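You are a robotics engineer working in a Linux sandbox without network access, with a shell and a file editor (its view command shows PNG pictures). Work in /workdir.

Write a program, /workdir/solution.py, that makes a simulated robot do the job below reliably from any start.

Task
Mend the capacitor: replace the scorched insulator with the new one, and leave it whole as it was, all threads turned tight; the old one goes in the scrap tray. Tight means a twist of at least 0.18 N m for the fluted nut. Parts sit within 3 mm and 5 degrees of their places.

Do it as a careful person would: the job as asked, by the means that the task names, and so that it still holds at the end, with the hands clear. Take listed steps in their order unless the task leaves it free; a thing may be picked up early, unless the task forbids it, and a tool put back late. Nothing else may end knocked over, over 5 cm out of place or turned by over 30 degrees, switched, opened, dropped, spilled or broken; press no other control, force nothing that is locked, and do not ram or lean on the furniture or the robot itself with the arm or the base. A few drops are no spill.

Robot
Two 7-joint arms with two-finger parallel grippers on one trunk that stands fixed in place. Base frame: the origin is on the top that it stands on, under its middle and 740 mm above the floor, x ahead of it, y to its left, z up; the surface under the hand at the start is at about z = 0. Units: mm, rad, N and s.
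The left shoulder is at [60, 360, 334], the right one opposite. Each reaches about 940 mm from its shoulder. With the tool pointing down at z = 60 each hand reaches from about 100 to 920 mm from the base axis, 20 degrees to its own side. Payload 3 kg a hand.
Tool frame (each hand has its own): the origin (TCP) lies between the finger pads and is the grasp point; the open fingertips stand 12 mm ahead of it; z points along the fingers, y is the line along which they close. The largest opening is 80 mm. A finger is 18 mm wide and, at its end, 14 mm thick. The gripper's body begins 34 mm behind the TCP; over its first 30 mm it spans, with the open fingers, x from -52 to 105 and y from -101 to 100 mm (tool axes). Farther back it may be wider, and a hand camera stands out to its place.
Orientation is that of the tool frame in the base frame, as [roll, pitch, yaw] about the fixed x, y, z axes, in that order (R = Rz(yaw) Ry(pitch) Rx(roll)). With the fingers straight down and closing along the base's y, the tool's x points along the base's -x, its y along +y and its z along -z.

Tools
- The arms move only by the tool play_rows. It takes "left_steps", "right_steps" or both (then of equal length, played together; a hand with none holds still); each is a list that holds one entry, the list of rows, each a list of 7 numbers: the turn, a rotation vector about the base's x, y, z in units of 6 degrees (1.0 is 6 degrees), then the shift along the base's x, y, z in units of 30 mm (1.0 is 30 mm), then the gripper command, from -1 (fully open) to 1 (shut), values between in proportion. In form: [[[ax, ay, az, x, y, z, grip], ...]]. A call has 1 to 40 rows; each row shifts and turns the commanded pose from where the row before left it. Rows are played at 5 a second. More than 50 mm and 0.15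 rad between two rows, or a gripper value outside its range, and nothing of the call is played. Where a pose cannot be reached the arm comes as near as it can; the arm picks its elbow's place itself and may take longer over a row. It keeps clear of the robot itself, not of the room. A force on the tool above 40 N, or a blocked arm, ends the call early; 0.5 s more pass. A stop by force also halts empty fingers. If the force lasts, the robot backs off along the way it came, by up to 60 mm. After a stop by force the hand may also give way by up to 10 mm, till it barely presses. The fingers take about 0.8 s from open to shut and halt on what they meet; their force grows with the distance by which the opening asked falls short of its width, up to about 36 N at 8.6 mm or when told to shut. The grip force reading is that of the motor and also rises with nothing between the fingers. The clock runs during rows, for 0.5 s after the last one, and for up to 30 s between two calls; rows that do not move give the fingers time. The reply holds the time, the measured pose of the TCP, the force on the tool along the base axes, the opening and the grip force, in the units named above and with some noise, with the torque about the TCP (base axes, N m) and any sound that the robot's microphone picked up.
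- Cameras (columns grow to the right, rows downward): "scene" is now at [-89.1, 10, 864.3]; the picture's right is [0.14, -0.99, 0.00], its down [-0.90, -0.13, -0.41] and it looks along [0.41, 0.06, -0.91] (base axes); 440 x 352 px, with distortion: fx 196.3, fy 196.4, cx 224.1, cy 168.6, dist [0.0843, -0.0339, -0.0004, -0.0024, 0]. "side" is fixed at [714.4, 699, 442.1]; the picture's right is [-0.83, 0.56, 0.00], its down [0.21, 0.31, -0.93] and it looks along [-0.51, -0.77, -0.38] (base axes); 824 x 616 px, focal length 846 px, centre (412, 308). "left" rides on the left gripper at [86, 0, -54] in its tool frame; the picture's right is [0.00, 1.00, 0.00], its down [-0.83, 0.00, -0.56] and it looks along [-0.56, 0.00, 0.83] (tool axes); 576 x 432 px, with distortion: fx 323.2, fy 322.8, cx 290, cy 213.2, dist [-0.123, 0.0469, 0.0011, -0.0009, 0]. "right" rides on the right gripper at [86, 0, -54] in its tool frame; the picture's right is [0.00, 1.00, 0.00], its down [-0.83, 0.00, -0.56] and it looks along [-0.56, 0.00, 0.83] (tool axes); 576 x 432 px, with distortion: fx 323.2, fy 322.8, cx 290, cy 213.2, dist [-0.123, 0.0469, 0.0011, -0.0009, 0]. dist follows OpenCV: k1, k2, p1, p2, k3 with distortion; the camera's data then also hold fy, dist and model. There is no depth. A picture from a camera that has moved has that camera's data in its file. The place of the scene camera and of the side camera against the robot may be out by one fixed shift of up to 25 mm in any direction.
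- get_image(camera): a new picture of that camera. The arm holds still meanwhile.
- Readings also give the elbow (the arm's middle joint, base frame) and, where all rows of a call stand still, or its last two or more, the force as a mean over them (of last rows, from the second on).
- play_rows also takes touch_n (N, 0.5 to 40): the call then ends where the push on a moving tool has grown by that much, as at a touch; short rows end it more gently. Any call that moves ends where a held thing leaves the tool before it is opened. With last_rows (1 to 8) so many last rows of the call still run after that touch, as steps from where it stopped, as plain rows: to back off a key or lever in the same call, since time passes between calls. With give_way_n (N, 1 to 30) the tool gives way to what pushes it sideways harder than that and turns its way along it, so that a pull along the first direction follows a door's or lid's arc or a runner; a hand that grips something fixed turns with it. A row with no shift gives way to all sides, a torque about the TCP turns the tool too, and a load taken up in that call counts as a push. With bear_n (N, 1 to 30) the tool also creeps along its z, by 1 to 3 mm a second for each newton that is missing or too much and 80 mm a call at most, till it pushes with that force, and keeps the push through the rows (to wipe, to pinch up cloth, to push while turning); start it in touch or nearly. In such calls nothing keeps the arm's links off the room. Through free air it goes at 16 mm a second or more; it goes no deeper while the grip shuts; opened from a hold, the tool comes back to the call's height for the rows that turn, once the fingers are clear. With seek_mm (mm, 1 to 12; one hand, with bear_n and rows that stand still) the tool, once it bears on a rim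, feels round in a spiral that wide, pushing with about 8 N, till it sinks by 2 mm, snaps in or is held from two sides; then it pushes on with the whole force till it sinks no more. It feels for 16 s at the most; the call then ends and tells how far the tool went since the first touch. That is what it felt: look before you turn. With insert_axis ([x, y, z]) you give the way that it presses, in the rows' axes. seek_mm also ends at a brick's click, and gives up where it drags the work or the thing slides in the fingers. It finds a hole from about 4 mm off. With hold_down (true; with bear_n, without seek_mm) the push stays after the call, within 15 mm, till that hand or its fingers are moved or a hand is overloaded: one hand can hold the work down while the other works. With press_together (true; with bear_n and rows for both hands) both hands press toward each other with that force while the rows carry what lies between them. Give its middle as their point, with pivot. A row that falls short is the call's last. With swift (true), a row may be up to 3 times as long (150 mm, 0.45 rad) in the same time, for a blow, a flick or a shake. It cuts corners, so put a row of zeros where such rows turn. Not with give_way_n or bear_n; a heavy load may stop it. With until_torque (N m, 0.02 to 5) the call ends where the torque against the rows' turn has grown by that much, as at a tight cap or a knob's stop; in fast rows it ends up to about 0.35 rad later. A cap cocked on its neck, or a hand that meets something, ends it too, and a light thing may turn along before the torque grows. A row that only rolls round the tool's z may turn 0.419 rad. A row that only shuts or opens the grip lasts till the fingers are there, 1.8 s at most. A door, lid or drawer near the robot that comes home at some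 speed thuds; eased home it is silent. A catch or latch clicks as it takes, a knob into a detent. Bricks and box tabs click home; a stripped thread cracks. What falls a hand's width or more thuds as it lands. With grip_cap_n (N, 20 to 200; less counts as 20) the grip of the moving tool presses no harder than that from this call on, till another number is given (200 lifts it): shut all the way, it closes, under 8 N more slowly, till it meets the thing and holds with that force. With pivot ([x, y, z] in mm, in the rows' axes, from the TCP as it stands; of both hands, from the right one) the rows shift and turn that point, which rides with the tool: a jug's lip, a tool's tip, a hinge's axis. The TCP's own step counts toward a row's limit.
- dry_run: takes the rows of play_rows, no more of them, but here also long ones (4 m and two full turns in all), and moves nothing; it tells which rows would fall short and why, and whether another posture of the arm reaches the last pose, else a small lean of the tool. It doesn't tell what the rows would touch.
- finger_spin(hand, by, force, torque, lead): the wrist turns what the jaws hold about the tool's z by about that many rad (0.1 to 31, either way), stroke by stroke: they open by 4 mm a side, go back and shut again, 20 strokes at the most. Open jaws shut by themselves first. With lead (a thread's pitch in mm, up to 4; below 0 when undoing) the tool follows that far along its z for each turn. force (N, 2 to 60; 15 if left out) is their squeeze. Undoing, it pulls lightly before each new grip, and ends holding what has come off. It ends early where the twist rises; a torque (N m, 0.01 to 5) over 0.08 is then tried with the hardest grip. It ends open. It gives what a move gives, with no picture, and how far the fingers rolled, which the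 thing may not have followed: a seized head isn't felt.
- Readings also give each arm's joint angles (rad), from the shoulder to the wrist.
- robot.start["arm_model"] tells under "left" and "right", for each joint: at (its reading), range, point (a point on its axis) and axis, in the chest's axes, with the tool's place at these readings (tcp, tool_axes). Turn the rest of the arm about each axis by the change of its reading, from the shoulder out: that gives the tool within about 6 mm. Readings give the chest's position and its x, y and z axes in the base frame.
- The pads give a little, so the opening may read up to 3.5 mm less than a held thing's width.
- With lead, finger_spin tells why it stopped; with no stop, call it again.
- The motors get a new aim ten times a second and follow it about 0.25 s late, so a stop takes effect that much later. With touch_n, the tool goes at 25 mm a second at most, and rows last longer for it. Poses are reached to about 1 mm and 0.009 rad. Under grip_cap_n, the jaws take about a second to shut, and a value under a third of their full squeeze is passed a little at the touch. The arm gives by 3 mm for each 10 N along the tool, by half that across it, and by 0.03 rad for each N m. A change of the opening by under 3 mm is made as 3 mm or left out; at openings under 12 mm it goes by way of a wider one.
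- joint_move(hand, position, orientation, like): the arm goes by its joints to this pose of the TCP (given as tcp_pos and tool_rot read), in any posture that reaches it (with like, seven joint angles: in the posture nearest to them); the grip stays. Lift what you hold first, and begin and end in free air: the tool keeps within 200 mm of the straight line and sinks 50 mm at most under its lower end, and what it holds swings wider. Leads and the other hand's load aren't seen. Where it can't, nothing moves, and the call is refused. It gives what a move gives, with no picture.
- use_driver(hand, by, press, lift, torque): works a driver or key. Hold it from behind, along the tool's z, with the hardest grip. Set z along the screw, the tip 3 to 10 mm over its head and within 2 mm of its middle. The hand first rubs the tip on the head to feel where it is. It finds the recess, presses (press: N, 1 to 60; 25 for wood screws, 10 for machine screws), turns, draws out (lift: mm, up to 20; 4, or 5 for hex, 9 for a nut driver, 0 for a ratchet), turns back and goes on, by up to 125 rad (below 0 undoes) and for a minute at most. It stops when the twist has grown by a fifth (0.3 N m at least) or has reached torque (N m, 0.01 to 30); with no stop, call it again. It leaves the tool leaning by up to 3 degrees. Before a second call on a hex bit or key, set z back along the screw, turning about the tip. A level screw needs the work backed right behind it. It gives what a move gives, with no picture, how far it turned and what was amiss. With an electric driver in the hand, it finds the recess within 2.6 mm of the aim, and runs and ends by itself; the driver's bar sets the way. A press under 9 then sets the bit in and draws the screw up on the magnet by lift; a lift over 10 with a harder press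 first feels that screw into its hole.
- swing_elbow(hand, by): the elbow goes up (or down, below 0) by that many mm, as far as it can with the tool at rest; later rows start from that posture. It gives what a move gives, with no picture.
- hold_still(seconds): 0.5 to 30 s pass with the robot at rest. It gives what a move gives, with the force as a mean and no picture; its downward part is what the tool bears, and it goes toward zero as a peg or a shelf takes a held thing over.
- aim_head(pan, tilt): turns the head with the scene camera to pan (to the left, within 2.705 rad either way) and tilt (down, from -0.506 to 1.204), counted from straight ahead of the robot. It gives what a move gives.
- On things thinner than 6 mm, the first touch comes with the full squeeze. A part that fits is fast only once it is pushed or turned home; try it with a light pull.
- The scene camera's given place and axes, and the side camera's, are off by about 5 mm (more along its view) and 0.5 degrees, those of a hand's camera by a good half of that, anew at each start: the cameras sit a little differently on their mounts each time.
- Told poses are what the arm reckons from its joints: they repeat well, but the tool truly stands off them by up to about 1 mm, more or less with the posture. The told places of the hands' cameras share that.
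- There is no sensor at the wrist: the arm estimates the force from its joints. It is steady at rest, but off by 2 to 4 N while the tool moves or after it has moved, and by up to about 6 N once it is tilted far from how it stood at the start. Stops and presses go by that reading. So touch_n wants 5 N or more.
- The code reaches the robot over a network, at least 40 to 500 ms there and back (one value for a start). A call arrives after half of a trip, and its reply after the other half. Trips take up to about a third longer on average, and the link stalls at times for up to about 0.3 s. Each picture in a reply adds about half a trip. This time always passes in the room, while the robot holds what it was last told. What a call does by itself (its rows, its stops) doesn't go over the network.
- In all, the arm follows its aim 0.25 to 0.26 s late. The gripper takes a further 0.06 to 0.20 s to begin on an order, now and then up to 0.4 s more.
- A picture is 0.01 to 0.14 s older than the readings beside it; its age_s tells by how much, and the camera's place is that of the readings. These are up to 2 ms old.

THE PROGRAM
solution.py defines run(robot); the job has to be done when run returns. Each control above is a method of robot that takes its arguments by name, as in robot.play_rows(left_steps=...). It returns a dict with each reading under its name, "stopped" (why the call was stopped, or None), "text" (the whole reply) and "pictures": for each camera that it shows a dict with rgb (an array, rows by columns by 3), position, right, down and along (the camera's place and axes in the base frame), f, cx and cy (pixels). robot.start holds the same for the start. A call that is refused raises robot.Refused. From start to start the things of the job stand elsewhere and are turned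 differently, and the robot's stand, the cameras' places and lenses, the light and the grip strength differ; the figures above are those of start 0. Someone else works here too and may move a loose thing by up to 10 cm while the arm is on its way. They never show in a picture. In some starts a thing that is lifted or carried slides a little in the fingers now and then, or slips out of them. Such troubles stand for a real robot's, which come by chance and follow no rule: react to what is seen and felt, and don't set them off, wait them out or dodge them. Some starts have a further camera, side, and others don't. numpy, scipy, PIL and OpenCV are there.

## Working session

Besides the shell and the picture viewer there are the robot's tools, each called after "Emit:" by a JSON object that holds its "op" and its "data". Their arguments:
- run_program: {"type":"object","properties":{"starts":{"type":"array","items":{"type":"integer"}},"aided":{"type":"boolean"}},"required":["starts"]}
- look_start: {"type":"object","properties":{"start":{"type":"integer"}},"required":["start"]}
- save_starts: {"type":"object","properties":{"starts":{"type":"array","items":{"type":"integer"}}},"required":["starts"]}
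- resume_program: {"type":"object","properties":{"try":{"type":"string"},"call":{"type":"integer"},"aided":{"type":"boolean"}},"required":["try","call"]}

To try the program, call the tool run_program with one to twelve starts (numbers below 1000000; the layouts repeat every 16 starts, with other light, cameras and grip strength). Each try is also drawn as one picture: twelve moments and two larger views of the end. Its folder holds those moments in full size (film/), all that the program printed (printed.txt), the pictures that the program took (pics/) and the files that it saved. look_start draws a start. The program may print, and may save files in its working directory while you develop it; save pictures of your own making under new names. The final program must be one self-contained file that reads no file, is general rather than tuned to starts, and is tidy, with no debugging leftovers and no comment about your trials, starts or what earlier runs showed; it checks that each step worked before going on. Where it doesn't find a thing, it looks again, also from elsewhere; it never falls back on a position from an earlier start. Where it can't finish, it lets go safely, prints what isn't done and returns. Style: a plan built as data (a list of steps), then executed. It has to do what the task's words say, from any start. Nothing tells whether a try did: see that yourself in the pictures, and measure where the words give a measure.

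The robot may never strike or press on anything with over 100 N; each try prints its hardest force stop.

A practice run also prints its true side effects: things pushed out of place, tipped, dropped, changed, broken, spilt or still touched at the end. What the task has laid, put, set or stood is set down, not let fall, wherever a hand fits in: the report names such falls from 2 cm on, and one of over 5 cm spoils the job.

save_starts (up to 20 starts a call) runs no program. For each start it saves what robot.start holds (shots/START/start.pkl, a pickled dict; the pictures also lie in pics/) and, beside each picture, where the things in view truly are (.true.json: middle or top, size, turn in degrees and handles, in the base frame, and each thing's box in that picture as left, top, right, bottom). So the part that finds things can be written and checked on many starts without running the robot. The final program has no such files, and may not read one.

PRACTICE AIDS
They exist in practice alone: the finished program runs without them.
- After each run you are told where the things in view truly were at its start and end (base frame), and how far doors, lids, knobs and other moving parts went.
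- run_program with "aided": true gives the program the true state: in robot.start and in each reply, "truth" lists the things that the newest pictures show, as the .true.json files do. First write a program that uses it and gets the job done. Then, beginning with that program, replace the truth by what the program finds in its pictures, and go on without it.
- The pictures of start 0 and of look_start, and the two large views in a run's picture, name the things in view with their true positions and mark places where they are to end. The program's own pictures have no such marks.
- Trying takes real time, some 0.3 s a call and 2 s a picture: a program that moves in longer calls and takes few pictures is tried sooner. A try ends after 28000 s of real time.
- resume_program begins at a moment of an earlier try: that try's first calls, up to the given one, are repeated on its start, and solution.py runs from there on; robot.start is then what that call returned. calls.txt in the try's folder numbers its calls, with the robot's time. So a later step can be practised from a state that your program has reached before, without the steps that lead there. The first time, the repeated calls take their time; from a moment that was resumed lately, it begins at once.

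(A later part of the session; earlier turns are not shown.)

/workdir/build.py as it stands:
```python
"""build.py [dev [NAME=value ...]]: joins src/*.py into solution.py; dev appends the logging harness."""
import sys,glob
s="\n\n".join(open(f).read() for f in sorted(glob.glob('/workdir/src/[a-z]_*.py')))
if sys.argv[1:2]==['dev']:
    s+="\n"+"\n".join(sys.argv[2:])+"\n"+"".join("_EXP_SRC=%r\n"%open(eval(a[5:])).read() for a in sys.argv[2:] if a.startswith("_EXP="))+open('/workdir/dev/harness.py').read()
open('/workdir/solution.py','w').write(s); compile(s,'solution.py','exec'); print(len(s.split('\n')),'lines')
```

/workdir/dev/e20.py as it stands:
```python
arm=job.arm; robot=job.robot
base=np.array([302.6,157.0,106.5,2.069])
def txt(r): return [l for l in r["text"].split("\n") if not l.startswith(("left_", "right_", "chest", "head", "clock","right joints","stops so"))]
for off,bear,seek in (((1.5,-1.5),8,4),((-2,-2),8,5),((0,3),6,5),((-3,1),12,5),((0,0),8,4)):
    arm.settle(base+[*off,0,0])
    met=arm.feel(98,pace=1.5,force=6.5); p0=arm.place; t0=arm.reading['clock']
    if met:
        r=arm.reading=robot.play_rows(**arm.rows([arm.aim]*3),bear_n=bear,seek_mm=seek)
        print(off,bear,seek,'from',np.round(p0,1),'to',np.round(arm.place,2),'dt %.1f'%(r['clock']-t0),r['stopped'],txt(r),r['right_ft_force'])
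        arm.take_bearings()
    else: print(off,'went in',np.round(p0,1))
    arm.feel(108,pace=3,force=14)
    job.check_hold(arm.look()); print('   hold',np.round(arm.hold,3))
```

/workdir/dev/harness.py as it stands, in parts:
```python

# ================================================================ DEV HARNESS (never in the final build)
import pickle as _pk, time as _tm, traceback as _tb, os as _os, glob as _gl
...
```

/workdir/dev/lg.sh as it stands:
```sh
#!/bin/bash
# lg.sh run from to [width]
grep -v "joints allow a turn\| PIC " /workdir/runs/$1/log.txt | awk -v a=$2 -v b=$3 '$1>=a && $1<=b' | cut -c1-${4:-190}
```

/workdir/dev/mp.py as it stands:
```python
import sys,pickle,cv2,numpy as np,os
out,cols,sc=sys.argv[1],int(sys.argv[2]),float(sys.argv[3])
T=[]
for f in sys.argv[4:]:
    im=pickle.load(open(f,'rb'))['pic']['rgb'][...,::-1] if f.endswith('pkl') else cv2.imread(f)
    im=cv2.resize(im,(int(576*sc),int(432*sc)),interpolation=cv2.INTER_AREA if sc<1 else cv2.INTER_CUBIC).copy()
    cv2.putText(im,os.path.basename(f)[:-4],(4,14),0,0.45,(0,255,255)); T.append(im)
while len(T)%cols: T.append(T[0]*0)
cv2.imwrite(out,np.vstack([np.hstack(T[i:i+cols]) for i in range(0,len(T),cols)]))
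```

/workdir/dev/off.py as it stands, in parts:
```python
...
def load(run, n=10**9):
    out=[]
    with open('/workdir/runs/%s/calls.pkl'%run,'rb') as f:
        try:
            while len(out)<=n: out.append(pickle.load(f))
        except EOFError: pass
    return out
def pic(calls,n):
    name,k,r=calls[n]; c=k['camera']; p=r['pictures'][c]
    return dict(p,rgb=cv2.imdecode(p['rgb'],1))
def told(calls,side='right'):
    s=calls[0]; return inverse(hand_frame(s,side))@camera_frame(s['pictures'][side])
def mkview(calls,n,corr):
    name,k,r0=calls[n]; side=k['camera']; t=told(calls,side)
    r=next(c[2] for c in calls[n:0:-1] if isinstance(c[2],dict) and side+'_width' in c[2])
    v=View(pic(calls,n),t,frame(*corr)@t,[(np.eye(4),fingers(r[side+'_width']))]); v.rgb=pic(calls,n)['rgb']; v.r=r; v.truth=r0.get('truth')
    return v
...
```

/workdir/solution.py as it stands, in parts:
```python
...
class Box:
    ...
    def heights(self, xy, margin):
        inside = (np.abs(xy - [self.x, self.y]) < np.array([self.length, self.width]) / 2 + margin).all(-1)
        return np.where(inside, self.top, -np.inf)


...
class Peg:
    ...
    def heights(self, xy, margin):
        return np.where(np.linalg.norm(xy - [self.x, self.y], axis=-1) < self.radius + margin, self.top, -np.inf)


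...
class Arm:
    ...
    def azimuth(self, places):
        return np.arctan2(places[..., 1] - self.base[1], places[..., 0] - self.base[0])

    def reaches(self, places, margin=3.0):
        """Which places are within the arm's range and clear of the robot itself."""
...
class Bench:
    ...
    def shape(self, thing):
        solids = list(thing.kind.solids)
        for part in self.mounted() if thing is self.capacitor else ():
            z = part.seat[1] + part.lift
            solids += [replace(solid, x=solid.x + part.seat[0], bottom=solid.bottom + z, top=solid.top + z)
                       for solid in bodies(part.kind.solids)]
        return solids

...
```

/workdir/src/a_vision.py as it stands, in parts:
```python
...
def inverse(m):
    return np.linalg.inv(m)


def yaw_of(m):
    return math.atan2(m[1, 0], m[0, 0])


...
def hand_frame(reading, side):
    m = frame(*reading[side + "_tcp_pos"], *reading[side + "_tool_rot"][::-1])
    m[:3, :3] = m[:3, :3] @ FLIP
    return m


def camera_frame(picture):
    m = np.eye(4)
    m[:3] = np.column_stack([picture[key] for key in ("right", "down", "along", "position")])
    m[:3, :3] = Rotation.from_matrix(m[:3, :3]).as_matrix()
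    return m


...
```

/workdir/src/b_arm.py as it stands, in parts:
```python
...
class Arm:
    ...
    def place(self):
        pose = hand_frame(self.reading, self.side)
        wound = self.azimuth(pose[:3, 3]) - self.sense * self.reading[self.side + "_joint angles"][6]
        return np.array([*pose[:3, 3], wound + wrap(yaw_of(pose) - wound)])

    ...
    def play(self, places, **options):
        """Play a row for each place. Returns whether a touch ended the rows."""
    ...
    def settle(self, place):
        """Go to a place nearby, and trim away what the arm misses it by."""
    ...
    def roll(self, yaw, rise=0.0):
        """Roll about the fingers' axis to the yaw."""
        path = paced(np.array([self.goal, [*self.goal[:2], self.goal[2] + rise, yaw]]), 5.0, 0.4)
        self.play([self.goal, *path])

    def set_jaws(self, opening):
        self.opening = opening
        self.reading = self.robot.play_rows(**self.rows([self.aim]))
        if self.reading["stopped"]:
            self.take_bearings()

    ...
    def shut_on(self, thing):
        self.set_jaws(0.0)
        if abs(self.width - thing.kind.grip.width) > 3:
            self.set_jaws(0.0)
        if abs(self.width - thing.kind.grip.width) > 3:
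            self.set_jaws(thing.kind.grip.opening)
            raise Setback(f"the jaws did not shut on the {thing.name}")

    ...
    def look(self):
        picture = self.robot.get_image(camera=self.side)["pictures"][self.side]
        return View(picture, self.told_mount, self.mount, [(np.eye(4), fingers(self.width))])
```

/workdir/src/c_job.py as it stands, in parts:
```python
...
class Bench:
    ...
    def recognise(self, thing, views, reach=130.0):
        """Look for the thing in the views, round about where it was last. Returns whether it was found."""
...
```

View /tmp/a.png

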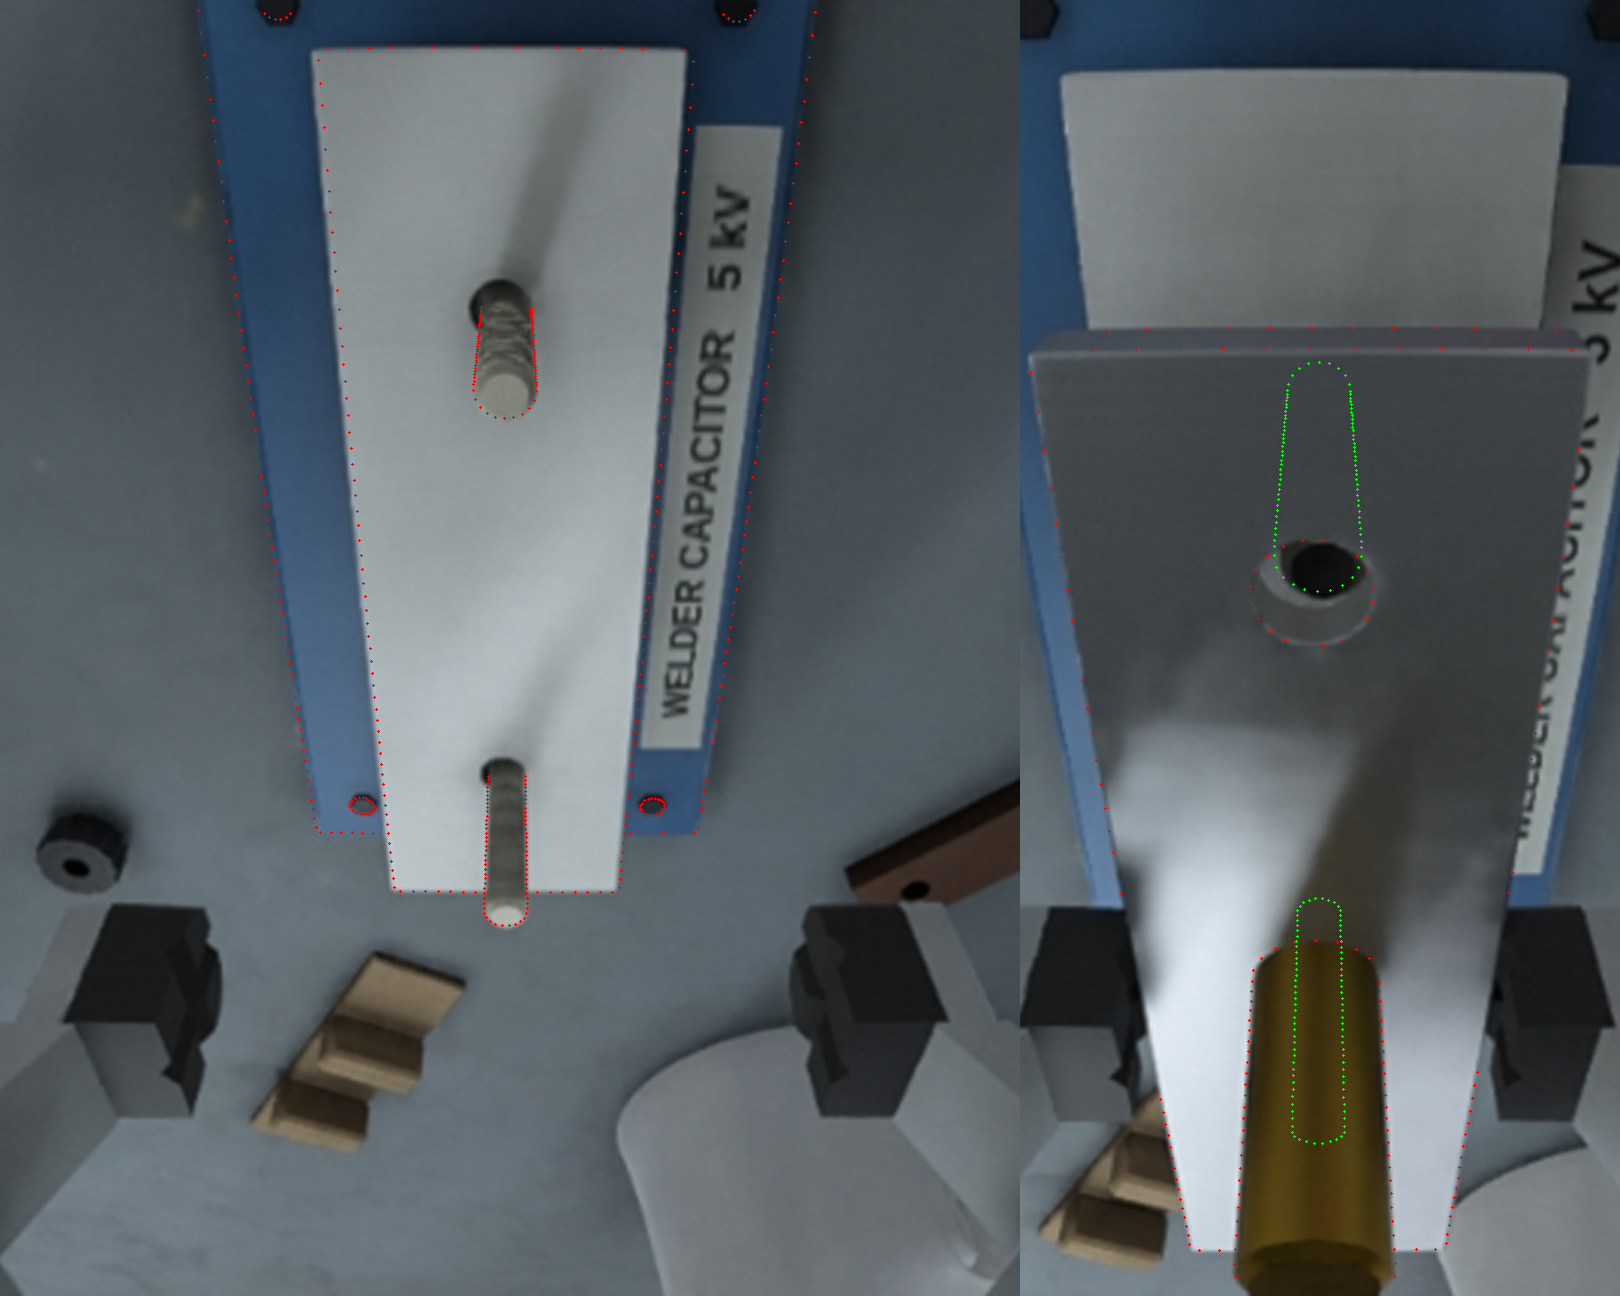

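```bash
cd /workdir && cat > /tmp/o4.py <<'EOF'
exec(open('/workdir/dev/off.py').read())
for run in ('015_start0','015_start5','015_start15'):
    calls=load(run,400)
    s=calls[0]
    print(run,'told',np.round(told(calls)[:3,3],2),np.round(told(calls,'left')[:3,3],2), s['right_tcp_pos'], s['right_tool_rot'], s['pictures']['right']['position'],s['pictures']['right'].get('age_s'))
    M=[]
    for i,c in enumerate(calls):
        if i and c[0]=='get_image':
            v=mkview(calls,i,[0]*6); m=inverse(hand_frame(v.r,'right'))@camera_frame(pic(calls,i))
            d=m@inverse(told(calls))
            M.append([i,*m[:3,3],*Rotation.from_matrix(d[:3,:3]).as_rotvec()*1000])
    M=np.array(M); print(np.round(M[:12],2)); print(np.round(M.mean(0),2),np.round(M.std(0),2))
EOF
python3 /tmp/o4.py
```

```text
015_start0 told [-85.    -0.37  53.1 ] [-87.3   -0.52  54.  ] [654.8, -121.7, 314.2] [3.142, 0.0, -3.141] [ 569.8 -122.1  367.3] 0.04
[[ 8.000e+00 -8.465e+01  1.000e-02  5.382e+01 -1.660e+00  2.490e+00
   3.030e+00]
 [ 1.100e+01 -8.537e+01 -3.400e-01  5.363e+01 -8.500e-01 -1.950e+00
   9.300e-01]
 [ 1.400e+01 -8.655e+01 -6.800e-01  5.327e+01 -2.280e+00 -6.400e-01
  -3.020e+00]
 [ 1.700e+01 -8.746e+01 -6.300e-01  5.286e+01 -2.680e+00 -4.340e+00
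   8.900e-01]
 [ 2.000e+01 -8.708e+01 -9.000e-01  5.253e+01 -2.950e+00 -1.440e+00
   6.600e-01]
 [ 2.300e+01 -8.669e+01  9.700e-01  5.353e+01 -4.250e+00  7.600e-01
  -8.100e-01]
 [ 2.600e+01 -8.574e+01  1.850e+00  5.332e+01 -2.880e+00  7.500e-01
  -2.620e+00]
 [ 2.900e+01 -8.555e+01 -1.250e+00  5.303e+01 -1.990e+00 -2.310e+00
   6.290e+00]
 [ 3.200e+01 -8.708e+01 -2.500e-01  5.329e+01 -5.280e+00 -1.200e+00
  -2.380e+00]
 [ 3.500e+01 -8.713e+01 -4.300e-01  5.316e+01 -3.250e+00 -8.200e-01
   1.280e+00]
 [ 3.800e+01 -8.673e+01 -1.380e+00  5.352e+01 -2.270e+00  5.800e-01
   2.160e+00]
 [ 4.100e+01 -8.533e+01 -1.140e+00  5.234e+01  7.000e-01 -1.190e+00
   4.810e+00]]
[201.92 -86.55  -0.27  53.28  -3.24  -0.57   1.28] [128.03   0.73   0.77   0.3    1.47   1.62   1.54]
015_start5 told [-86.9    1.11  53.1 ] [-8.501e+01 -6.000e-02  5.383e+01] [661.0, -147.7, 364.7] [3.142, 0.0, 3.142] [ 574.1 -146.6  417.8] 0.031
[[ 8.000e+00 -8.739e+01  6.200e-01  5.340e+01 -8.000e-01 -5.600e-01
   1.990e+00]
 [ 1.100e+01 -8.677e+01  9.900e-01  5.337e+01 -1.490e+00  1.140e+00
   4.000e-01]
 [ 1.400e+01 -8.518e+01  7.700e-01  5.304e+01  5.700e-01  3.590e+00
   3.700e-01]
 [ 1.700e+01 -8.513e+01  1.700e-01  5.304e+01  1.360e+00  1.850e+00
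  -2.800e-01]
 [ 2.000e+01 -8.508e+01  2.100e-01  5.313e+01  2.220e+00  1.360e+00
   7.900e-01]
 [ 2.300e+01 -8.565e+01 -9.600e-01  5.311e+01  1.450e+00 -5.300e-01
  -1.050e+00]
 [ 2.600e+01 -8.751e+01 -7.600e-01  5.322e+01  3.500e-01 -1.170e+00
  -4.600e-01]
 [ 2.900e+01 -8.610e+01  1.600e+00  5.327e+01 -3.300e-01  2.800e-01
   9.000e-02]
 [ 3.200e+01 -8.461e+01 -6.000e-02  5.264e+01  1.360e+00  4.040e+00
   6.600e-01]
 [ 3.500e+01 -8.482e+01 -1.800e-01  5.313e+01  1.530e+00  1.780e+00
   1.760e+00]
 [ 3.800e+01 -8.536e+01  5.100e-01  5.317e+01  4.050e+00  2.800e+00
   5.800e-01]
 [ 4.100e+01 -8.666e+01  1.290e+00  5.310e+01 -1.300e+00  1.830e+00
   5.000e-01]]
[ 1.0463e+02 -8.5980e+01 -6.0000e-02  5.3090e+01  9.0000e-01  8.7000e-01
  6.7000e-01] [75.88  0.92  0.9   0.18  1.3   1.48  0.79]
015_start15 told [-86.    0.5  52.8] [-86.2   -1.22  54.2 ] [485.0, 9.6, 369.8] [-3.141, 0.0, 3.142] [399.   10.1 422.6] 0.076
[[ 8.000e+00 -8.618e+01  1.210e+00  5.277e+01  3.600e-01  1.960e+00
   2.610e+00]
 [ 1.100e+01 -8.573e+01  1.130e+00  5.287e+01 -1.730e+00  4.600e-01
  -3.550e+00]
 [ 1.400e+01 -8.649e+01 -7.800e-01  5.299e+01 -1.900e+00  6.000e-02
  -2.980e+00]
 [ 1.700e+01 -8.723e+01 -1.280e+00  5.240e+01 -2.820e+00 -1.950e+00
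   1.200e-01]
 [ 2.000e+01 -8.714e+01 -1.590e+00  5.280e+01 -1.410e+00  1.800e-01
  -1.000e-01]
 [ 2.300e+01 -8.766e+01 -1.000e+00  5.320e+01 -4.600e-01  4.160e+00
  -1.820e+00]
 [ 2.600e+01 -8.731e+01  1.110e+00  5.307e+01 -3.100e-01  4.540e+00
  -1.070e+00]
 [ 2.900e+01 -8.651e+01 -6.100e-01  5.263e+01  2.200e-01 -1.430e+00
   1.590e+00]
 [ 3.200e+01 -8.727e+01 -6.300e-01  5.263e+01 -3.090e+00  1.920e+00
  -3.550e+00]
 [ 3.500e+01 -8.745e+01 -1.170e+00  5.240e+01 -2.230e+00  4.300e-01
  -8.500e-01]
 [ 3.800e+01 -8.654e+01 -5.300e-01  5.290e+01 -1.870e+00  2.620e+00
  -5.590e+00]
 [ 4.100e+01 -8.571e+01 -9.000e-02  5.290e+01 -8.500e-01 -1.350e+00
   2.450e+00]]
[ 1.3038e+02 -8.7470e+01 -7.0000e-02  5.2740e+01 -1.0300e+00  1.6000e+00
 -2.9000e-01] [96.34  0.92  0.71  0.25  1.25  1.51  1.57]
```

```bash
cd /workdir && cat > /tmp/o5.py <<'EOF'
exec(open('/workdir/dev/off.py').read())
np.set_printoptions(suppress=True,linewidth=200)
calls=load('015_start0',900)
print(calls[8][2].keys(), calls[8][2]['text'][:300], {k:v for k,v in calls[8][2]['pictures']['right'].items() if k!='rgb'})
nom=told(calls).copy(); nom[:3,3]=[-86,0,54]; print(np.round(nom,4))
n=0
for i,c in enumerate(calls):
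    if i and c[0]=='get_image' and (i<345 or 860<i<890):
        v=mkview(calls,i,[0]*6); H=hand_frame(v.r,'right'); C=camera_frame(pic(calls,i)); d=C[:3,3]-(H@nom)[:3,3]
        rv=Rotation.from_matrix(C[:3,:3]@(H@nom)[:3,:3].T).as_rotvec()*1000
        n+=1
        if n%2: print(i,np.round(H[:3,3]),round(yaw_of(H),2),'d',np.round(d,1),'rot',np.round(rv,1),'tilt',np.round(H[:2,2]*1000,1))
EOF
python3 /tmp/o5.py
```

```text
dict_keys(['stopped', 'text', 'taken', 'truth', 'pictures']) taken {'position': array([239. , 169.2, 453.2]), 'right': array([0.5643, 0.8256, 0.0046]), 'down': array([ 0.683 , -0.4699,  0.5593]), 'along': array([ 0.464 , -0.3124, -0.8289]), 'f': 323.2, 'cx': 290.0, 'cy': 213.2, 'fy': 322.8, 'dist': array([-0.123 ,  0.0469,  0.0011, -0.0009,  0.    ]), 'model': 'radial', 'age_s': 0.041}
[[ -0.       0.827    0.5622 -86.    ]
 [  1.      -0.0015   0.0023   0.    ]
 [  0.0027   0.5622  -0.827   54.    ]
 [  0.       0.       0.       1.    ]]
8 [309. 121. 399.] -0.6 d [ 1.1 -0.8 -0.2] rot [0. 3. 3.] tilt [-1.2 -3.5]
14 [ 322. -170.  399.] 1.5 d [ 0.6 -0.6 -0.7] rot [ 0.5 -2.3 -3. ] tilt [ 0.5 -2. ]
20 [316. 123. 261.] 1.9 d [ 1.2 -0.7 -1.5] rot [ 2.3 -2.3  0.7] tilt [-1.   1.8]
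26 [310. 194. 149.] -1.77 d [ 1.8 -0.6 -0.7] rot [ 1.3  2.7 -2.6] tilt [-5.9 -0.8]
32 [314. 123. 140.] 1.9 d [ 0.6 -0.9 -0.7] rot [ 2.8 -4.6 -2.4] tilt [5.6 0.9]
38 [ 355. -168.  399.] 1.8 d [ 1.5 -0.4 -0.5] rot [-0.1 -2.3  2.2] tilt [-4.   1.1]
44 [294.  92. 400.] -0.3 d [ 1.  -1.4 -0.9] rot [0.9 0.6 4.1] tilt [ 1.4 -2.1]
51 [327. 112. 121.] -0.32 d [ 0.6 -0.4 -0.5] rot [-0.8 -0.   1.5] tilt [-2.1  0.1]
67 [327. 112. 122.] -0.32 d [ 0.5 -0.2 -0.5] rot [-0.9 -0.5  1.4] tilt [-2.1  0.1]
92 [325. 113.  88.] -2.5 d [ 1.1 -0.2 -0.8] rot [3.8 1.6 1. ] tilt [0.2 4.7]
114 [325. 113.  93.] -2.5 d [ 1.1 -0.5 -0.6] rot [4.2 0.2 0.6] tilt [ 7.2 -2.9]
140 [279. 202. 180.] -2.61 d [ 0.7 -0.6 -0.6] rot [ 4.8 -2.5  1.8] tilt [6.3 3. ]
157 [277. 201.  86.] -2.4 d [ 1.2 -0.5 -0.7] rot [2.7 1.2 1.2] tilt [ 1.1 -1.2]
175 [279. 202.  91.] -2.41 d [ 0.7 -0.7 -0.9] rot [3.3 1.3 1.6] tilt [-0.4  0.4]
194 [279. 202. 119.] -2.4 d [ 1.  -0.4 -0.7] rot [2.7 1.7 0.9] tilt [-1.1  1.2]
210 [303. 158. 112.] 2.07 d [ 1.1 -1.  -0.6] rot [ 2.3 -2.6  1.5] tilt [-3.1 -1.7]
231 [304. 157. 160.] 2.07 d [ 0.4 -0.7 -0.4] rot [ 2.6 -5.4 -1.3] tilt [ 4.1 -0. ]
242 [303. 158. 116.] 2.08 d [ 0.7 -0.5 -0.9] rot [ 3.2 -3.7  0.1] tilt [3.1 1.7]
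260 [304. 158. 100.] 2.07 d [ 1.  -0.8 -0.8] rot [ 3.3 -2.7  1.6] tilt [ 3.3 -2.7]
272 [ 463. -144.  151.] 1.57 d [ 1.  -0.8 -0.6] rot [ 2.9 -2.6  1.7] tilt [3.6 4. ]
285 [204. -73. 129.] 1.75 d [ 1.4 -0.9 -0.7] rot [ 2.4 -0.4  0.6] tilt [-4.2 -2.8]
294 [203. -72.  59.] 1.75 d [ 0.9 -0.6 -0.8] rot [ 1.2 -4.6  0.4] tilt [-0.8 -4.2]
301 [304. 156. 119.] 2.07 d [ 0.6 -1.2 -0.5] rot [ 2.8 -3.3  1.1] tilt [ 2.4 -1. ]
314 [ 512. -225.  206.] 0.79 d [ 1.   0.1 -0.5] rot [-3.1 -2.9  3.9] tilt [-1.  -1.8]
324 [ 513. -225.   37.] 0.79 d [ 1.1 -0.5 -1. ] rot [-1.1 -3.3  2.7] tilt [ 1.1 -1.1]
331 [304. 156. 119.] 2.07 d [ 1.4 -0.8 -0.6] rot [ 3.  -2.4  1.6] tilt [0.4 0.2]
342 [304. 156. 107.] 2.07 d [ 1.  -0.7 -0.6] rot [ 3.1 -3.3  1.6] tilt [1.4 0.8]
871 [325. 168. 150.] -2.63 d [ 0.9  0.  -0.6] rot [1.5 0.9 0.6] tilt [ 0.  -4.1]
880 [282. 203. 110.] -2.62 d [ 1.1 -0.7 -0.7] rot [3.4 0.3 0.8] tilt [ 0.8 -1.4]
```

```bash
cd /workdir && cat > dev/rp.py <<'EOF'
"""replay(run, n) -> (job, globals): the run's own program, replayed offline for n calls."""
import os, re, numpy as np, cv2
np.set_printoptions(suppress=True,linewidth=200)
def replay(run,n,src=None):
    s=open(src or '/workdir/runs/%s/solution.py'%run).read()
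    s=s[:s.index('# ================================================================ DEV HARNESS')]
    s=re.sub(r'(?m)^_(REPLAY|EXP|EXP_SRC|STOP)=.*$','',s)
    s+="\n_REPLAY=('/workdir/runs/%s',%d)\n_EXP='x'\n_EXP_SRC=''\n"%(run,n)+open('/workdir/dev/harness.py').read()
    os.makedirs('/tmp/rp',exist_ok=True); os.chdir('/tmp/rp')
    import types,sys
    m=types.ModuleType('sol'); sys.modules['sol']=m; g=m.__dict__; exec(compile(s,'sol','exec'),g)
    class R:
        class Refused(Exception): pass
    g['run'](R); os.chdir('/workdir')
    return g['_state']['job'],g
def plan(job,g,extra=None):
    """top view: x up, y left"""
    im=np.zeros(job.bare.shape+(3,),np.uint8)+40
    im[job.bare]=(90,160,90)
    C=g['CELLS']; P=np.concatenate([C,np.full(C.shape[:2]+(1,),15.),job.right.azimuth(C)[...,None]],-1)
    ok=np.any([job.right.reaches(P+[0,0,0,t],25) for t in np.arange(-2.5,2.6,0.5)],0)
    im[~ok]//=2
    h=job.heights(0); im[np.isfinite(h)]=np.stack([200-h*0.5,100+0*h,60+h*0.7],-1)[np.isfinite(h)].clip(0,255)
    if extra is not None: im[extra]=(0,255,255)
    return cv2.resize(im[::-1,::-1],None,fx=2,fy=2,interpolation=cv2.INTER_NEAREST)
EOF
cat > /tmp/o6.py <<'EOF'
exec(open('/workdir/dev/rp.py').read())
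T=[]
for run,n in(('015_start0',250),('015_start5',211),('015_start15',272)):
    job,g=replay(run,n); T.append(plan(job,g))
cv2.imwrite('/tmp/a.png',np.hstack(T))
EOF
python3 /tmp/o6.py; python3 dev/mp.py /tmp/b.png 4 0.7 $(for r in 015_start5 015_start15; do ls runs/$r/pics/*_right.png | sed -n 11,14p; done)
```

```text
take off first nut: row 2 steps farther than a row can; nothing moved
calls 250 clock 488 real 36
take off clamp bridge: there is no room for the clamp bridge on the table
calls 211 clock 351 real 34
take off terminal plate: there is no room for the terminal plate on the table
calls 272 clock 504 real 34<string>:23: RuntimeWarning: invalid value encountered in multiply
```

View /tmp/a.png

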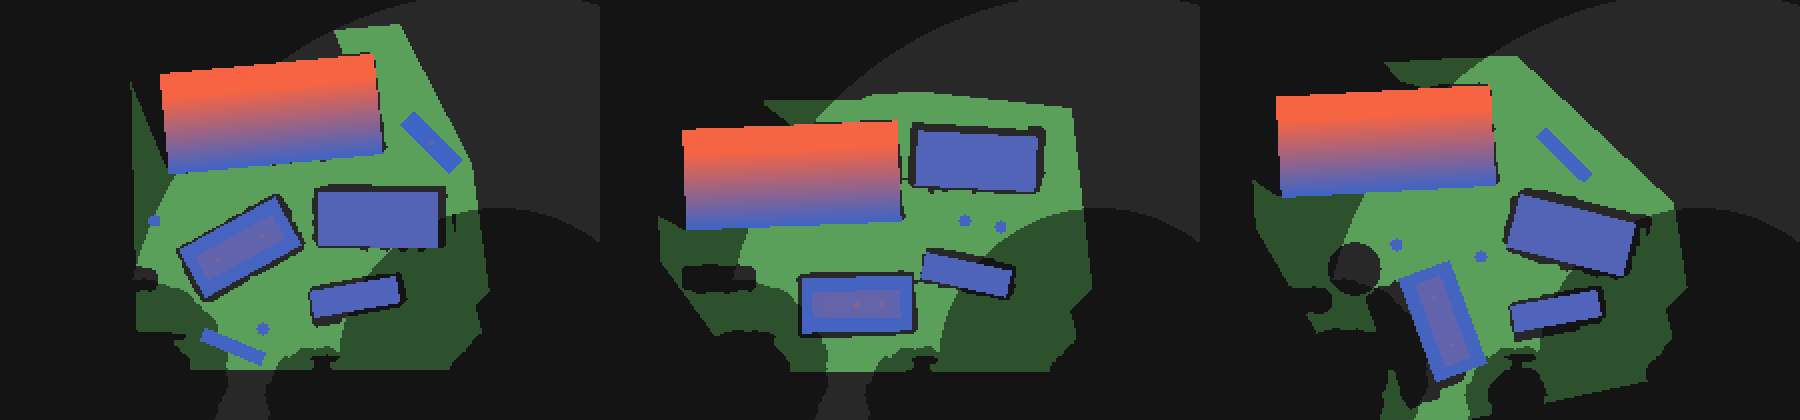

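View /tmp/b.png

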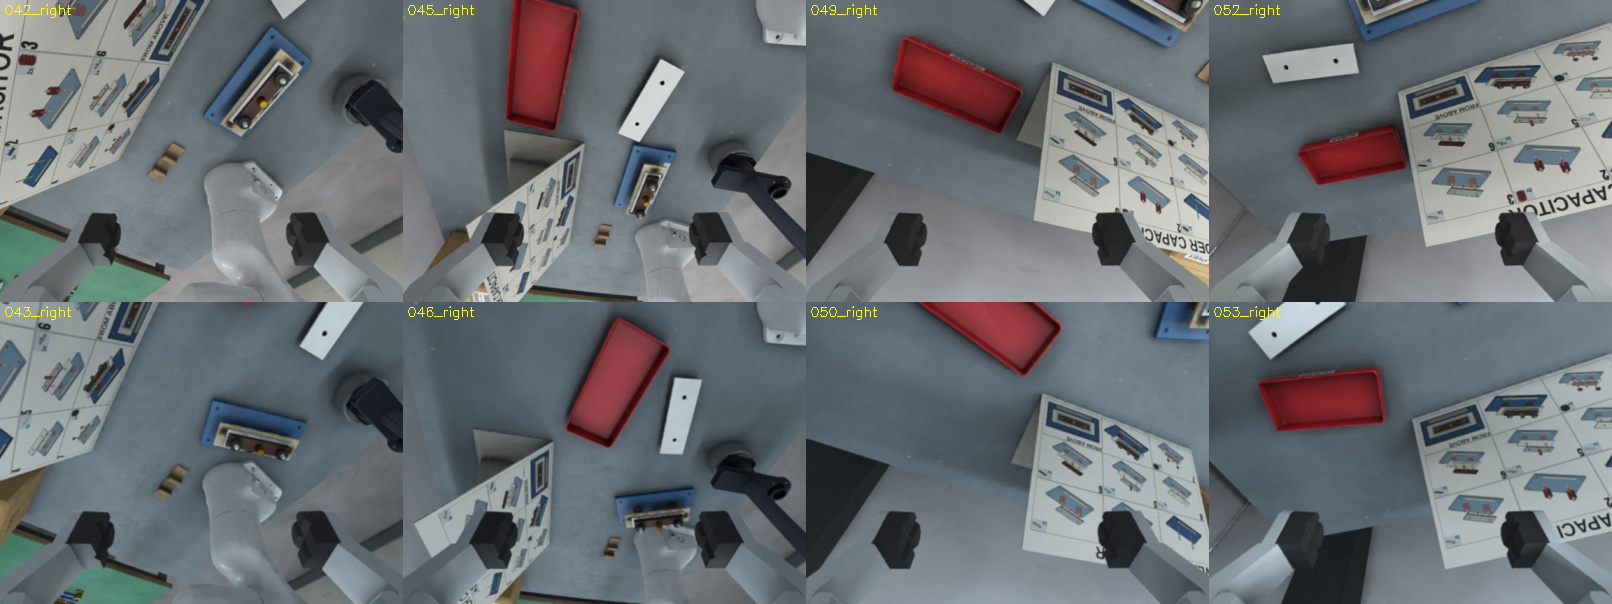

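```bash
cd /workdir && bash dev/lg.sh 015_start0 44 126 150 | grep -E "stroke|feel|settle|measure" | sed -E 's/ +/ /g' | cut -c1-140; bash dev/lg.sh 015_start15 140 216 150 | grep -E "stroke|feel|settle|measure" | sed -E 's/ +/ /g' | cut -c1-140 | head -30; python3 - <<'EOF'
exec(open('/workdir/dev/off.py').read())
c=load('015_start0',60); print(np.round(c[58][1]['right_steps'][0],3))
EOF
```

```text
 50 107.2 feel(121.93) -> False at [326.9 112.4 120.9 -0.325] F [0.7, 0.6, 2.5]
 53 110.3 settle([326.6 113.6 121.9 -0.325]) -> None e [0.1 -0.2 0.2 0.000] trim [-0.3 1.3 0.9 -0.000]
 54 112.6 feel(87.93) -> False at [327.0 113.3 87.7 -0.325] F [0.7, -0.6, 1.2]
 55 114.2 feel(81.93,pace=2) -> False at [327.1 113.8 81.9 -0.325] F [-0.2, -0.5, 1.5]
 57 114.2 stroke_range(first nut) -> (-0.63,3.77) 
 59 116.5 feel(84.18,force=12) -> False at [327.2 113.5 83.6 -0.325] F [-0.1, -0.7, 0.9]
 66 126.1 feel(124.18) -> False at [327.1 112.1 122.1 -0.325] F [0.5, 0.0, 1.7]
 70 130.3 settle([326.7 113.8 124.2 -0.326]) -> None e [0.0 0.3 0.1 0.001] trim [-0.6 1.1 1.6 -0.001]
 71 132.6 feel(90.18) -> False at [327.0 113.7 89.5 -0.325] F [-0.8, -0.1, 1.6]
 72 134.2 feel(84.18,pace=2) -> False at [327.2 113.8 84.3 -0.325] F [0.3, 0.5, 0.6]
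 74 134.2 stroke_range(first nut) -> (-0.62,3.78) 
 77 141.3 stroke(first nut,-0.62,3.78) -> None z 84.7 w 24.8 e [-1.6 -0.2 -0.2 0.010] F [-2.5, -2.2, 1.1]
 81 151.5 stroke(first nut,-0.62,3.78) -> None z 86.0 w 24.0 e [-1.5 -0.4 0.2 0.008] F [-4.1, -2.5, 1.5]
 83 153.2 measure_lift(first nut) -> None 0.66[326.7 113.8 71.0 2.075] 0.38[326.7 113.8 75.4 2.075] lift 2.01 TRUE d=[ 0.7 -0.2] dz=0 dyaw=0
 86 162.4 stroke(first nut,-0.62,3.78) -> None z 86.8 w 24.8 e [-2.0 -0.7 -0.1 0.008] F [-4.3, 0.6, -0.7]
 90 172.6 stroke(first nut,-0.62,3.78) -> None z 88.0 w 24.0 e [-1.8 -0.6 0.2 0.007] F [-6.1, -0.2, 0.6]
 92 174.3 measure_lift(first nut) -> None 0.61[326.7 113.8 72.7 2.075] 0.33[326.7 113.8 76.8 2.075] lift 3.70 TRUE d=[ 0.7 -0.2] dz=1 dyaw=0
 95 183.4 stroke(first nut,-0.62,3.78) -> None z 90.0 w 24.8 e [-1.7 -0.2 1.4 0.008] F [-1.6, -2.3, 2.6]
 99 193.3 stroke(first nut,-0.62,3.78) -> None z 90.7 w 24.4 e [-1.6 -0.6 1.2 0.007] F [-3.3, -1.9, 1.2]
 101 195.2 measure_lift(first nut) -> None 0.64[326.7 113.8 74.7 2.075] 0.20[326.7 113.8 68.4 2.075] lift 5.63 TRUE d=[ 0.7 -0.2] dz=1 dyaw=
 104 204.0 stroke(first nut,-0.62,3.78) -> None z 92.4 w 24.4 e [-2.2 -0.9 1.9 0.005] F [-6.5, -1.3, 1.6]
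 110 216.4 stroke(first nut,-0.62,3.78) -> None z 93.1 w 24.4 e [-2.2 -0.6 1.7 0.005] F [-4.0, -0.7, 0.4]
 114 220.7 measure_lift(first nut) -> None 0.74[326.7 113.8 76.6 2.075] 0.22[326.7 113.8 70.1 2.075] lift 7.52 TRUE d=[ 0.7 -0.2] dz=1 dyaw=
 117 229.7 stroke(first nut,-0.62,3.78) -> None z 93.8 w 24.0 e [-1.6 -0.3 2.3 0.005] F [-5.6, -3.4, 2.1]
 123 242.4 stroke(first nut,-0.62,3.78) -> None z 93.7 w 24.8 e [-1.1 -0.2 2.2 0.005] F [-4.4, -0.2, 0.6]
 125 246.0 feel(117.73,pace=4,force=12) -> False at [326.8 113.5 119.7 3.774] F [0.6, 1.1, -0.4]
 142 261.0 feel(124.22) -> False at [109.0 134.8 123.9 4.055] F [0.5, 2.4, -1.7]
 146 264.6 settle([108.5 135.3 124.2 4.058]) -> None e [0.4 0.5 -0.0 0.006] trim [0.1 0.2 0.2 0.003]
 147 266.8 feel(90.22) -> False at [108.9 135.8 89.9 4.064] F [0.1, 1.2, -0.2]
 148 268.5 feel(84.22,pace=2) -> False at [108.9 135.7 84.2 4.064] F [0.5, 0.8, -0.2]
 150 268.5 stroke_range(second nut) -> (-0.24,4.16) 
 153 276.8 stroke(second nut,-0.24,4.16) -> None z 84.8 w 24.6 e [-1.5 -1.4 -0.1 0.011] F [-2.3, -0.9, -2.2]
 157 286.3 stroke(second nut,-0.24,4.16) -> None z 85.9 w 24.1 e [-1.7 -1.3 0.2 0.006] F [-4.7, -2.7, -1.7]
 159 288.1 measure_lift(second nut) -> None 0.58[108.5 135.3 70.8 3.490] 0.27[108.5 135.3 76.6 3.490] lift 1.86 TRUE d=[1.5 0.3] dz=-0 dyaw=
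 162 296.7 stroke(second nut,-0.24,4.16) -> None z 87.3 w 24.6 e [-1.7 -1.8 0.6 0.013] F [-2.7, -5.3, 0.1]
 166 306.4 stroke(second nut,-0.24,4.16) -> None z 88.6 w 24.1 e [-1.5 -1.2 1.0 0.003] F [-6.2, -0.8, 3.0]
 168 308.2 measure_lift(second nut) -> None 0.65[108.5 135.3 72.8 3.490] 0.24[108.5 135.3 69.7 3.490] lift 3.77 TRUE d=[1.5 0.3] dz=1 dyaw=0
 171 316.8 stroke(second nut,-0.24,4.16) -> None z 90.0 w 24.4 e [-1.7 -1.6 1.4 0.015] F [-3.0, -4.7, 2.1]
 175 326.6 stroke(second nut,-0.24,4.16) -> None z 90.5 w 24.4 e [-1.8 -1.6 1.0 0.011] F [-3.2, -5.3, -0.8]
 179 330.6 measure_lift(second nut) -> None 0.70[108.5 135.3 74.5 3.490] 0.15[108.5 135.3 71.1 3.490] lift 5.54 TRUE d=[1.5 0.3] dz=1 dyaw=0
 182 339.2 stroke(second nut,-0.24,4.16) -> None z 91.8 w 24.1 e [-1.7 -1.7 1.4 0.011] F [-2.7, -2.1, -1.1]
 188 351.4 stroke(second nut,-0.24,4.16) -> None z 93.2 w 24.6 e [-1.9 -1.8 1.9 0.010] F [-3.4, -1.8, -1.0]
 192 355.4 measure_lift(second nut) -> None 0.60[108.5 135.3 76.2 3.490] 0.18[108.5 135.3 69.7 3.490] lift 7.23 TRUE d=[1.5 0.3] dz=0 dyaw=0
 195 363.9 stroke(second nut,-0.24,4.16) -> None z 93.6 w 24.1 e [-1.3 -1.1 2.1 0.013] F [-3.9, -2.9, 2.0]
 201 375.6 stroke(second nut,-0.24,4.16) -> None z 93.6 w 24.4 e [-1.4 -1.3 2.1 0.011] F [-4.5, -2.7, 2.1]
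 205 379.5 measure_lift(second nut) -> None 0.64[108.5 135.3 76.4 3.490] 0.22[108.5 135.3 70.2 3.490] lift 7.40 TRUE d=[0.5 0.3] dz=0 dyaw=0
 208 387.9 stroke(second nut,-0.24,4.16) -> None z 93.4 w 24.1 e [-1.4 -1.3 1.9 0.015] F [-1.4, -4.8, -0.1]
 214 400.1 stroke(second nut,-0.24,4.16) -> None z 93.3 w 24.4 e [-1.3 -1.2 1.8 0.013] F [-4.0, -0.9, 0.4]
 216 403.5 feel(117.49,pace=4,force=12) -> False at [108.8 134.9 119.5 4.161] F [0.1, 1.0, -2.1]
[[ 0.     0.     0.     0.     0.     0.     0.05 ]
 [ 0.     0.    -2.872  0.     0.     0.075  0.05 ]]
```

```bash
cd /workdir && cat > dev/e21.py <<'EOF'
arm=job.arm; robot=job.robot; nut=job.things['first nut']
def rd(tag):
    r=arm.reading; print(tag,'yaw %.3f'%arm.place[3],'Tz',r['right_torque'][2],'F',r['right_ft_force'],'w',r['right_width'],r['right_finger_force'])
arm.trim=np.zeros(4); arm.settle(np.array([326.0,114.2,83.5,1.5]))
arm.play([arm.goal]*3); rd('open')
arm.shut_on(nut); arm.play([arm.goal]*3); rd('shut')
for k in range(3):
    arm.play([arm.goal+[0,0,0,0.1]]*3); rd('undo')
arm.roll(2.3); arm.play([arm.goal]*3); rd('undone')
for k in range(10):
    arm.play([arm.goal+[0,0,0,-0.12]]*(1 if k%2 else 3)); rd('do %d'%(1 if k%2 else 3))
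arm.reading=robot.hold_still(seconds=2); rd('held 2 s')
arm.set_jaws(36); arm.play([arm.goal]*3); rd('open')
job.recognise(job.capacitor,[arm.look()]); print(job.capacitor.pose)
arm.shut_on(nut); arm.play([arm.goal]*3); rd('shut')
for k in range(3):
    arm.play([arm.goal+[0,0,0,-0.06]]*3); rd('do')
arm.set_jaws(36); arm.play([arm.goal]*3); rd('open')
job.recognise(job.capacitor,[arm.look()]); print(job.capacitor.pose)
EOF
python3 build.py dev "_REPLAY=('/workdir/runs/015_start0',74)" "_EXP='/workdir/dev/e21.py'"
```

```text
1633 lines
```

Emit:
{"op": "resume_program", "data": {"try": "015_start0", "call": 73, "aided": true}}

```text
start 0: the program ran to its end; ended at 217 s after 33 calls; force stops 0; side effects: none; picture: runs/017_start0/film.png
truly, at the start (base frame, mm): capacitor chassis middle [302.0, 158.0, 46.0], turned -61.0 degrees; stand-off middle [278.0, 202.0, 28.0], turned -61.0 degrees; stand-off middle [326.0, 114.0, 28.0], turned -61.0 degrees; lower plate middle [302.0, 158.0, 45.0], turned -61.0 degrees; new insulator middle [202.0, -71.0, 25.0], turned -80.0 degrees; terminal plate middle [302.0, 158.0, 72.0], turned -61.0 degrees; clamp bridge middle [302.0, 158.0, 64.0], turned -61.0 degrees; fluted nut middle [278.0, 202.0, 76.0], turned -61.0 degrees; fluted nut middle [326.0, 114.0, 76.0], turned -61.0 degrees; scorched insulator middle [302.0, 158.0, 50.0], turned -61.0 degrees; scrap top [357.0, -118.0, 4.0], turned -91.0 degrees; leaflet middle [570.0, 94.0, 133.0], turned -85.0 degrees; plate rest middle [240.0, 400.0, 11.0], turned -90.0 degrees; scrap tray middle [357.0, -118.0, 18.0], turned -91.0 degrees
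truly, at the end (base frame, mm): capacitor chassis middle [302.0, 158.0, 46.0], turned -61.0 degrees; stand-off middle [278.0, 202.0, 28.0], turned -61.0 degrees; stand-off middle [326.0, 114.0, 28.0], turned -61.0 degrees; lower plate middle [302.0, 158.0, 45.0], turned -61.0 degrees; new insulator middle [202.0, -71.0, 25.0], turned -80.0 degrees; terminal plate middle [302.0, 158.0, 72.0], turned -61.0 degrees; clamp bridge middle [302.0, 158.0, 64.0], turned -61.0 degrees; fluted nut middle [278.0, 202.0, 76.0], turned -61.0 degrees; fluted nut middle [326.0, 114.0, 76.0], turned -79.0 degrees; scorched insulator middle [302.0, 158.0, 50.0], turned -61.0 degrees; scrap top [357.0, -118.0, 4.0], turned -91.0 degrees; insulator rest middle [202.0, -71.0, 11.0], turned -80.0 degrees; leaflet middle [570.0, 94.0, 133.0], turned -85.0 degrees; scrap tray middle [357.0, -118.0, 18.0], turned -91.0 degrees; plate rest middle [240.0, 400.0, 11.0], turned -90.0 degrees
take off first nut: row 2 steps farther than a row can; nothing moved
open yaw 1.499 Tz 0.12 F [-0.4, 0.4, -0.6] w 37.6 0.1
shut yaw 1.499 Tz 0.02 F [-1.2, 2.0, -0.7] w 24.8 36.5
undo yaw 1.604 Tz 0.1 F [-1.1, -1.3, 1.5] w 24.8 36.4
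undo yaw 1.702 Tz 0.21 F [-0.1, 1.3, -1.0] w 24.8 35.9
undo yaw 1.803 Tz 0.29 F [1.2, 0.8, 0.4] w 24.8 36.0
undone yaw 2.306 Tz 0.22 F [0.8, 0.1, 0.3] w 24.8 36.0
do 3 yaw 2.187 Tz 0.22 F [-0.5, 0.3, 0.1] w 24.8 36.8
do 1 yaw 2.060 Tz 0.19 F [-1.1, 0.5, 0.0] w 24.8 36.3
do 3 yaw 1.945 Tz 0.11 F [-1.3, 0.5, 1.2] w 24.8 35.9
do 1 yaw 1.826 Tz 0.31 F [-1.3, -0.9, 2.3] w 24.8 36.2
do 3 yaw 1.704 Tz 0.21 F [1.7, 0.9, 0.3] w 24.8 35.7
do 1 yaw 1.587 Tz 0.29 F [0.1, 0.9, 2.9] w 24.8 35.9
do 3 yaw 1.465 Tz 0.33 F [-0.3, -0.3, 3.2] w 24.8 36.1
do 1 yaw 1.349 Tz 0.36 F [2.2, 1.4, 1.3] w 24.4 36.3
do 3 yaw 1.227 Tz 0.22 F [0.9, 5.2, 1.9] w 24.0 36.1
do 1 yaw 1.116 Tz 0.47 F [0.4, 0.8, 2.8] w 24.0 35.6
held 2 s yaw 1.109 Tz 0.3 F [-0.4, 1.2, 2.9] w 24.0 35.6
open yaw 1.100 Tz 0.12 F [0.0, 1.5, 2.0] w 36.0 0.0
[3.02990588e+02 1.57494135e+02 2.39550678e-01 2.07610003e+00]
shut yaw 1.102 Tz 0.03 F [0.9, 2.4, 1.9] w 24.0 36.1
do yaw 1.051 Tz 0.42 F [0.4, 1.2, 2.8] w 24.0 36.1
do yaw 0.990 Tz 0.45 F [0.6, 1.3, 2.2] w 24.0 35.9
do yaw 0.932 Tz 0.39 F [1.4, 2.6, 1.4] w 24.0 35.9
open yaw 0.922 Tz 0.1 F [0.5, 1.8, 1.3] w 36.0 0.2
[303.01704053 157.47372064   0.32783325   2.07571667]
calls 107 clock 217 real 139
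```

```bash
cd /workdir && bash dev/lg.sh 015_start15 126 138 170 | sed -E 's/ +/ /g' ; bash dev/lg.sh 015_start15 217 236 170 | grep -E "feel|set_down|travel"| sed -E 's/ +/ /g'; grep FINGER runs/015_start0/log.txt | cut -c1-420 | sed -E "s/'right joints allow[^']*'//"
```

```text
 126 233.8 check_hold(view) -> True 0.89[1.7 0.7 -17.0 -0.512 -0.002 0.002] 0.79[3.3 0.7 -18.0 -0.512 -0.007 0.004] hold [1.7 0.7 -17.0 -0.512 -0.002 0.002] TRUE d=[-0.4
 126 233.8 lay_aside(first nut)
 127 233.8 set_down([308.5 245.8 17.0 4.047])
 130 239.3 JOINT_MOVE {'hand': 'right', 'position': [308.47492477748926, 245.7753257921346, 124.27721459528766], 'like': [1.1814898650263843, 0.674, 0.0, 1.782, 0.0, 0
 130 239.3 travel([308.5 245.8 47.0 4.047]) -> None at [308.0 246.6 124.7 4.048] q [1.13, 0.58, 0.06, 1.8, -0.04, 0.76, -2.84]
 131 244.3 feel(24.03) -> False at [308.2 245.5 23.7 4.048] F [-1.7, 2.4, -1.1]
 132 246.7 feel(13.00,pace=1.50,force=6.50) -> True at [308.6 246.3 17.5 4.048] F [-2.4, 2.2, -0.8]
 134 249.3 feel(32.00,force=12) -> False at [308.5 245.7 31.4 4.048] F [-1.1, 0.9, -1.5]
 135 250.5 ===== take off second nut real 416 cpu 30
 135 250.5 unscrew(second nut)
 135 250.5 approach(second nut)
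 218 403.5 set_down([260.0 328.9 16.8 3.821])
 220 408.6 travel([260.0 328.9 46.8 3.821]) -> None at [260.6 328.9 125.5 3.822] q [1.06, 0.78, 0.29, 1.48, -0.26, 0.92, -2.4]
 221 413.5 feel(23.81) -> False at [260.6 328.9 25.6 3.822] F [-0.9, -0.3, -0.8]
 222 415.9 feel(12.79,pace=1.50,force=6.50) -> False at [260.4 329.8 17.1 3.822] F [-0.9, -1.0, 3.2]
 223 415.9 set_down([284.9 76.0 16.8 2.250])
 224 418.1 feel(36.81,force=12) -> False at [260.0 328.8 38.8 3.822] F [-0.7, -1.4, -0.3]
 226 422.4 travel([284.9 76.0 46.8 2.250]) -> None at [284.9 76.6 64.2 2.252] q [1.09, 0.36, 0.0, 2.41, 0.0, 0.37, -1.16]
 227 424.8 feel(23.81) -> False at [285.0 76.3 25.2 2.252] F [1.3, 1.2, -2.2]
 228 427.2 feel(12.79,pace=1.50,force=6.50) -> True at [285.1 76.0 17.2 2.252] F [-0.2, 2.3, -1.1]
 230 429.8 feel(32.00,force=12) -> False at [285.2 76.2 32.0 2.252] F [1.3, 1.3, -3.0]
 235 436.6 travel([155.5 152.4 167.2 3.490]) -> None at [154.6 152.3 167.7 3.491] q [1.11, 0.18, 0.28, 2.32, -0.09, 0.65, -2.04]
 848 1338.0 FINGER_SPIN {'hand': 'right', 'by': 2.0, 'force': 30, 'torque': 0.3, 'lead': 1.25} ['fingers rolled: 0.227', 'strokes: 2', 'stopped: the twist at the wrist rose to the torque asked for'] [325.7, 113.1, 82.8] 39.2 [0.435, 0.503, 0.59, 2.22, -0.531, 0.557, -2.129]
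1187 1800.5 FINGER_SPIN {'hand': 'right', 'by': 2.0, 'force': 30, 'torque': 0.3, 'lead': 1.25} ['fingers rolled: 2.007', 'strokes: 2'] [279.5, 199.7, 81.5] 38.8 [0.977, 0.55, 0.218, 2.016, -0.201, 0.595, -0.579]
1190 1816.1 FINGER_SPIN {'hand': 'right', 'by': 2.0, 'force': 30, 'torque': 0.3, 'lead': 1.25} ['fingers rolled: 0.035', 'strokes: 2', 'stopped: the twist at the wrist rose to the torque asked for'] [279.3, 201.7, 84.0] 38.4 [0.607, 0.646, 0.6, 1.986, -0.572, 0.681, -2.26]
```

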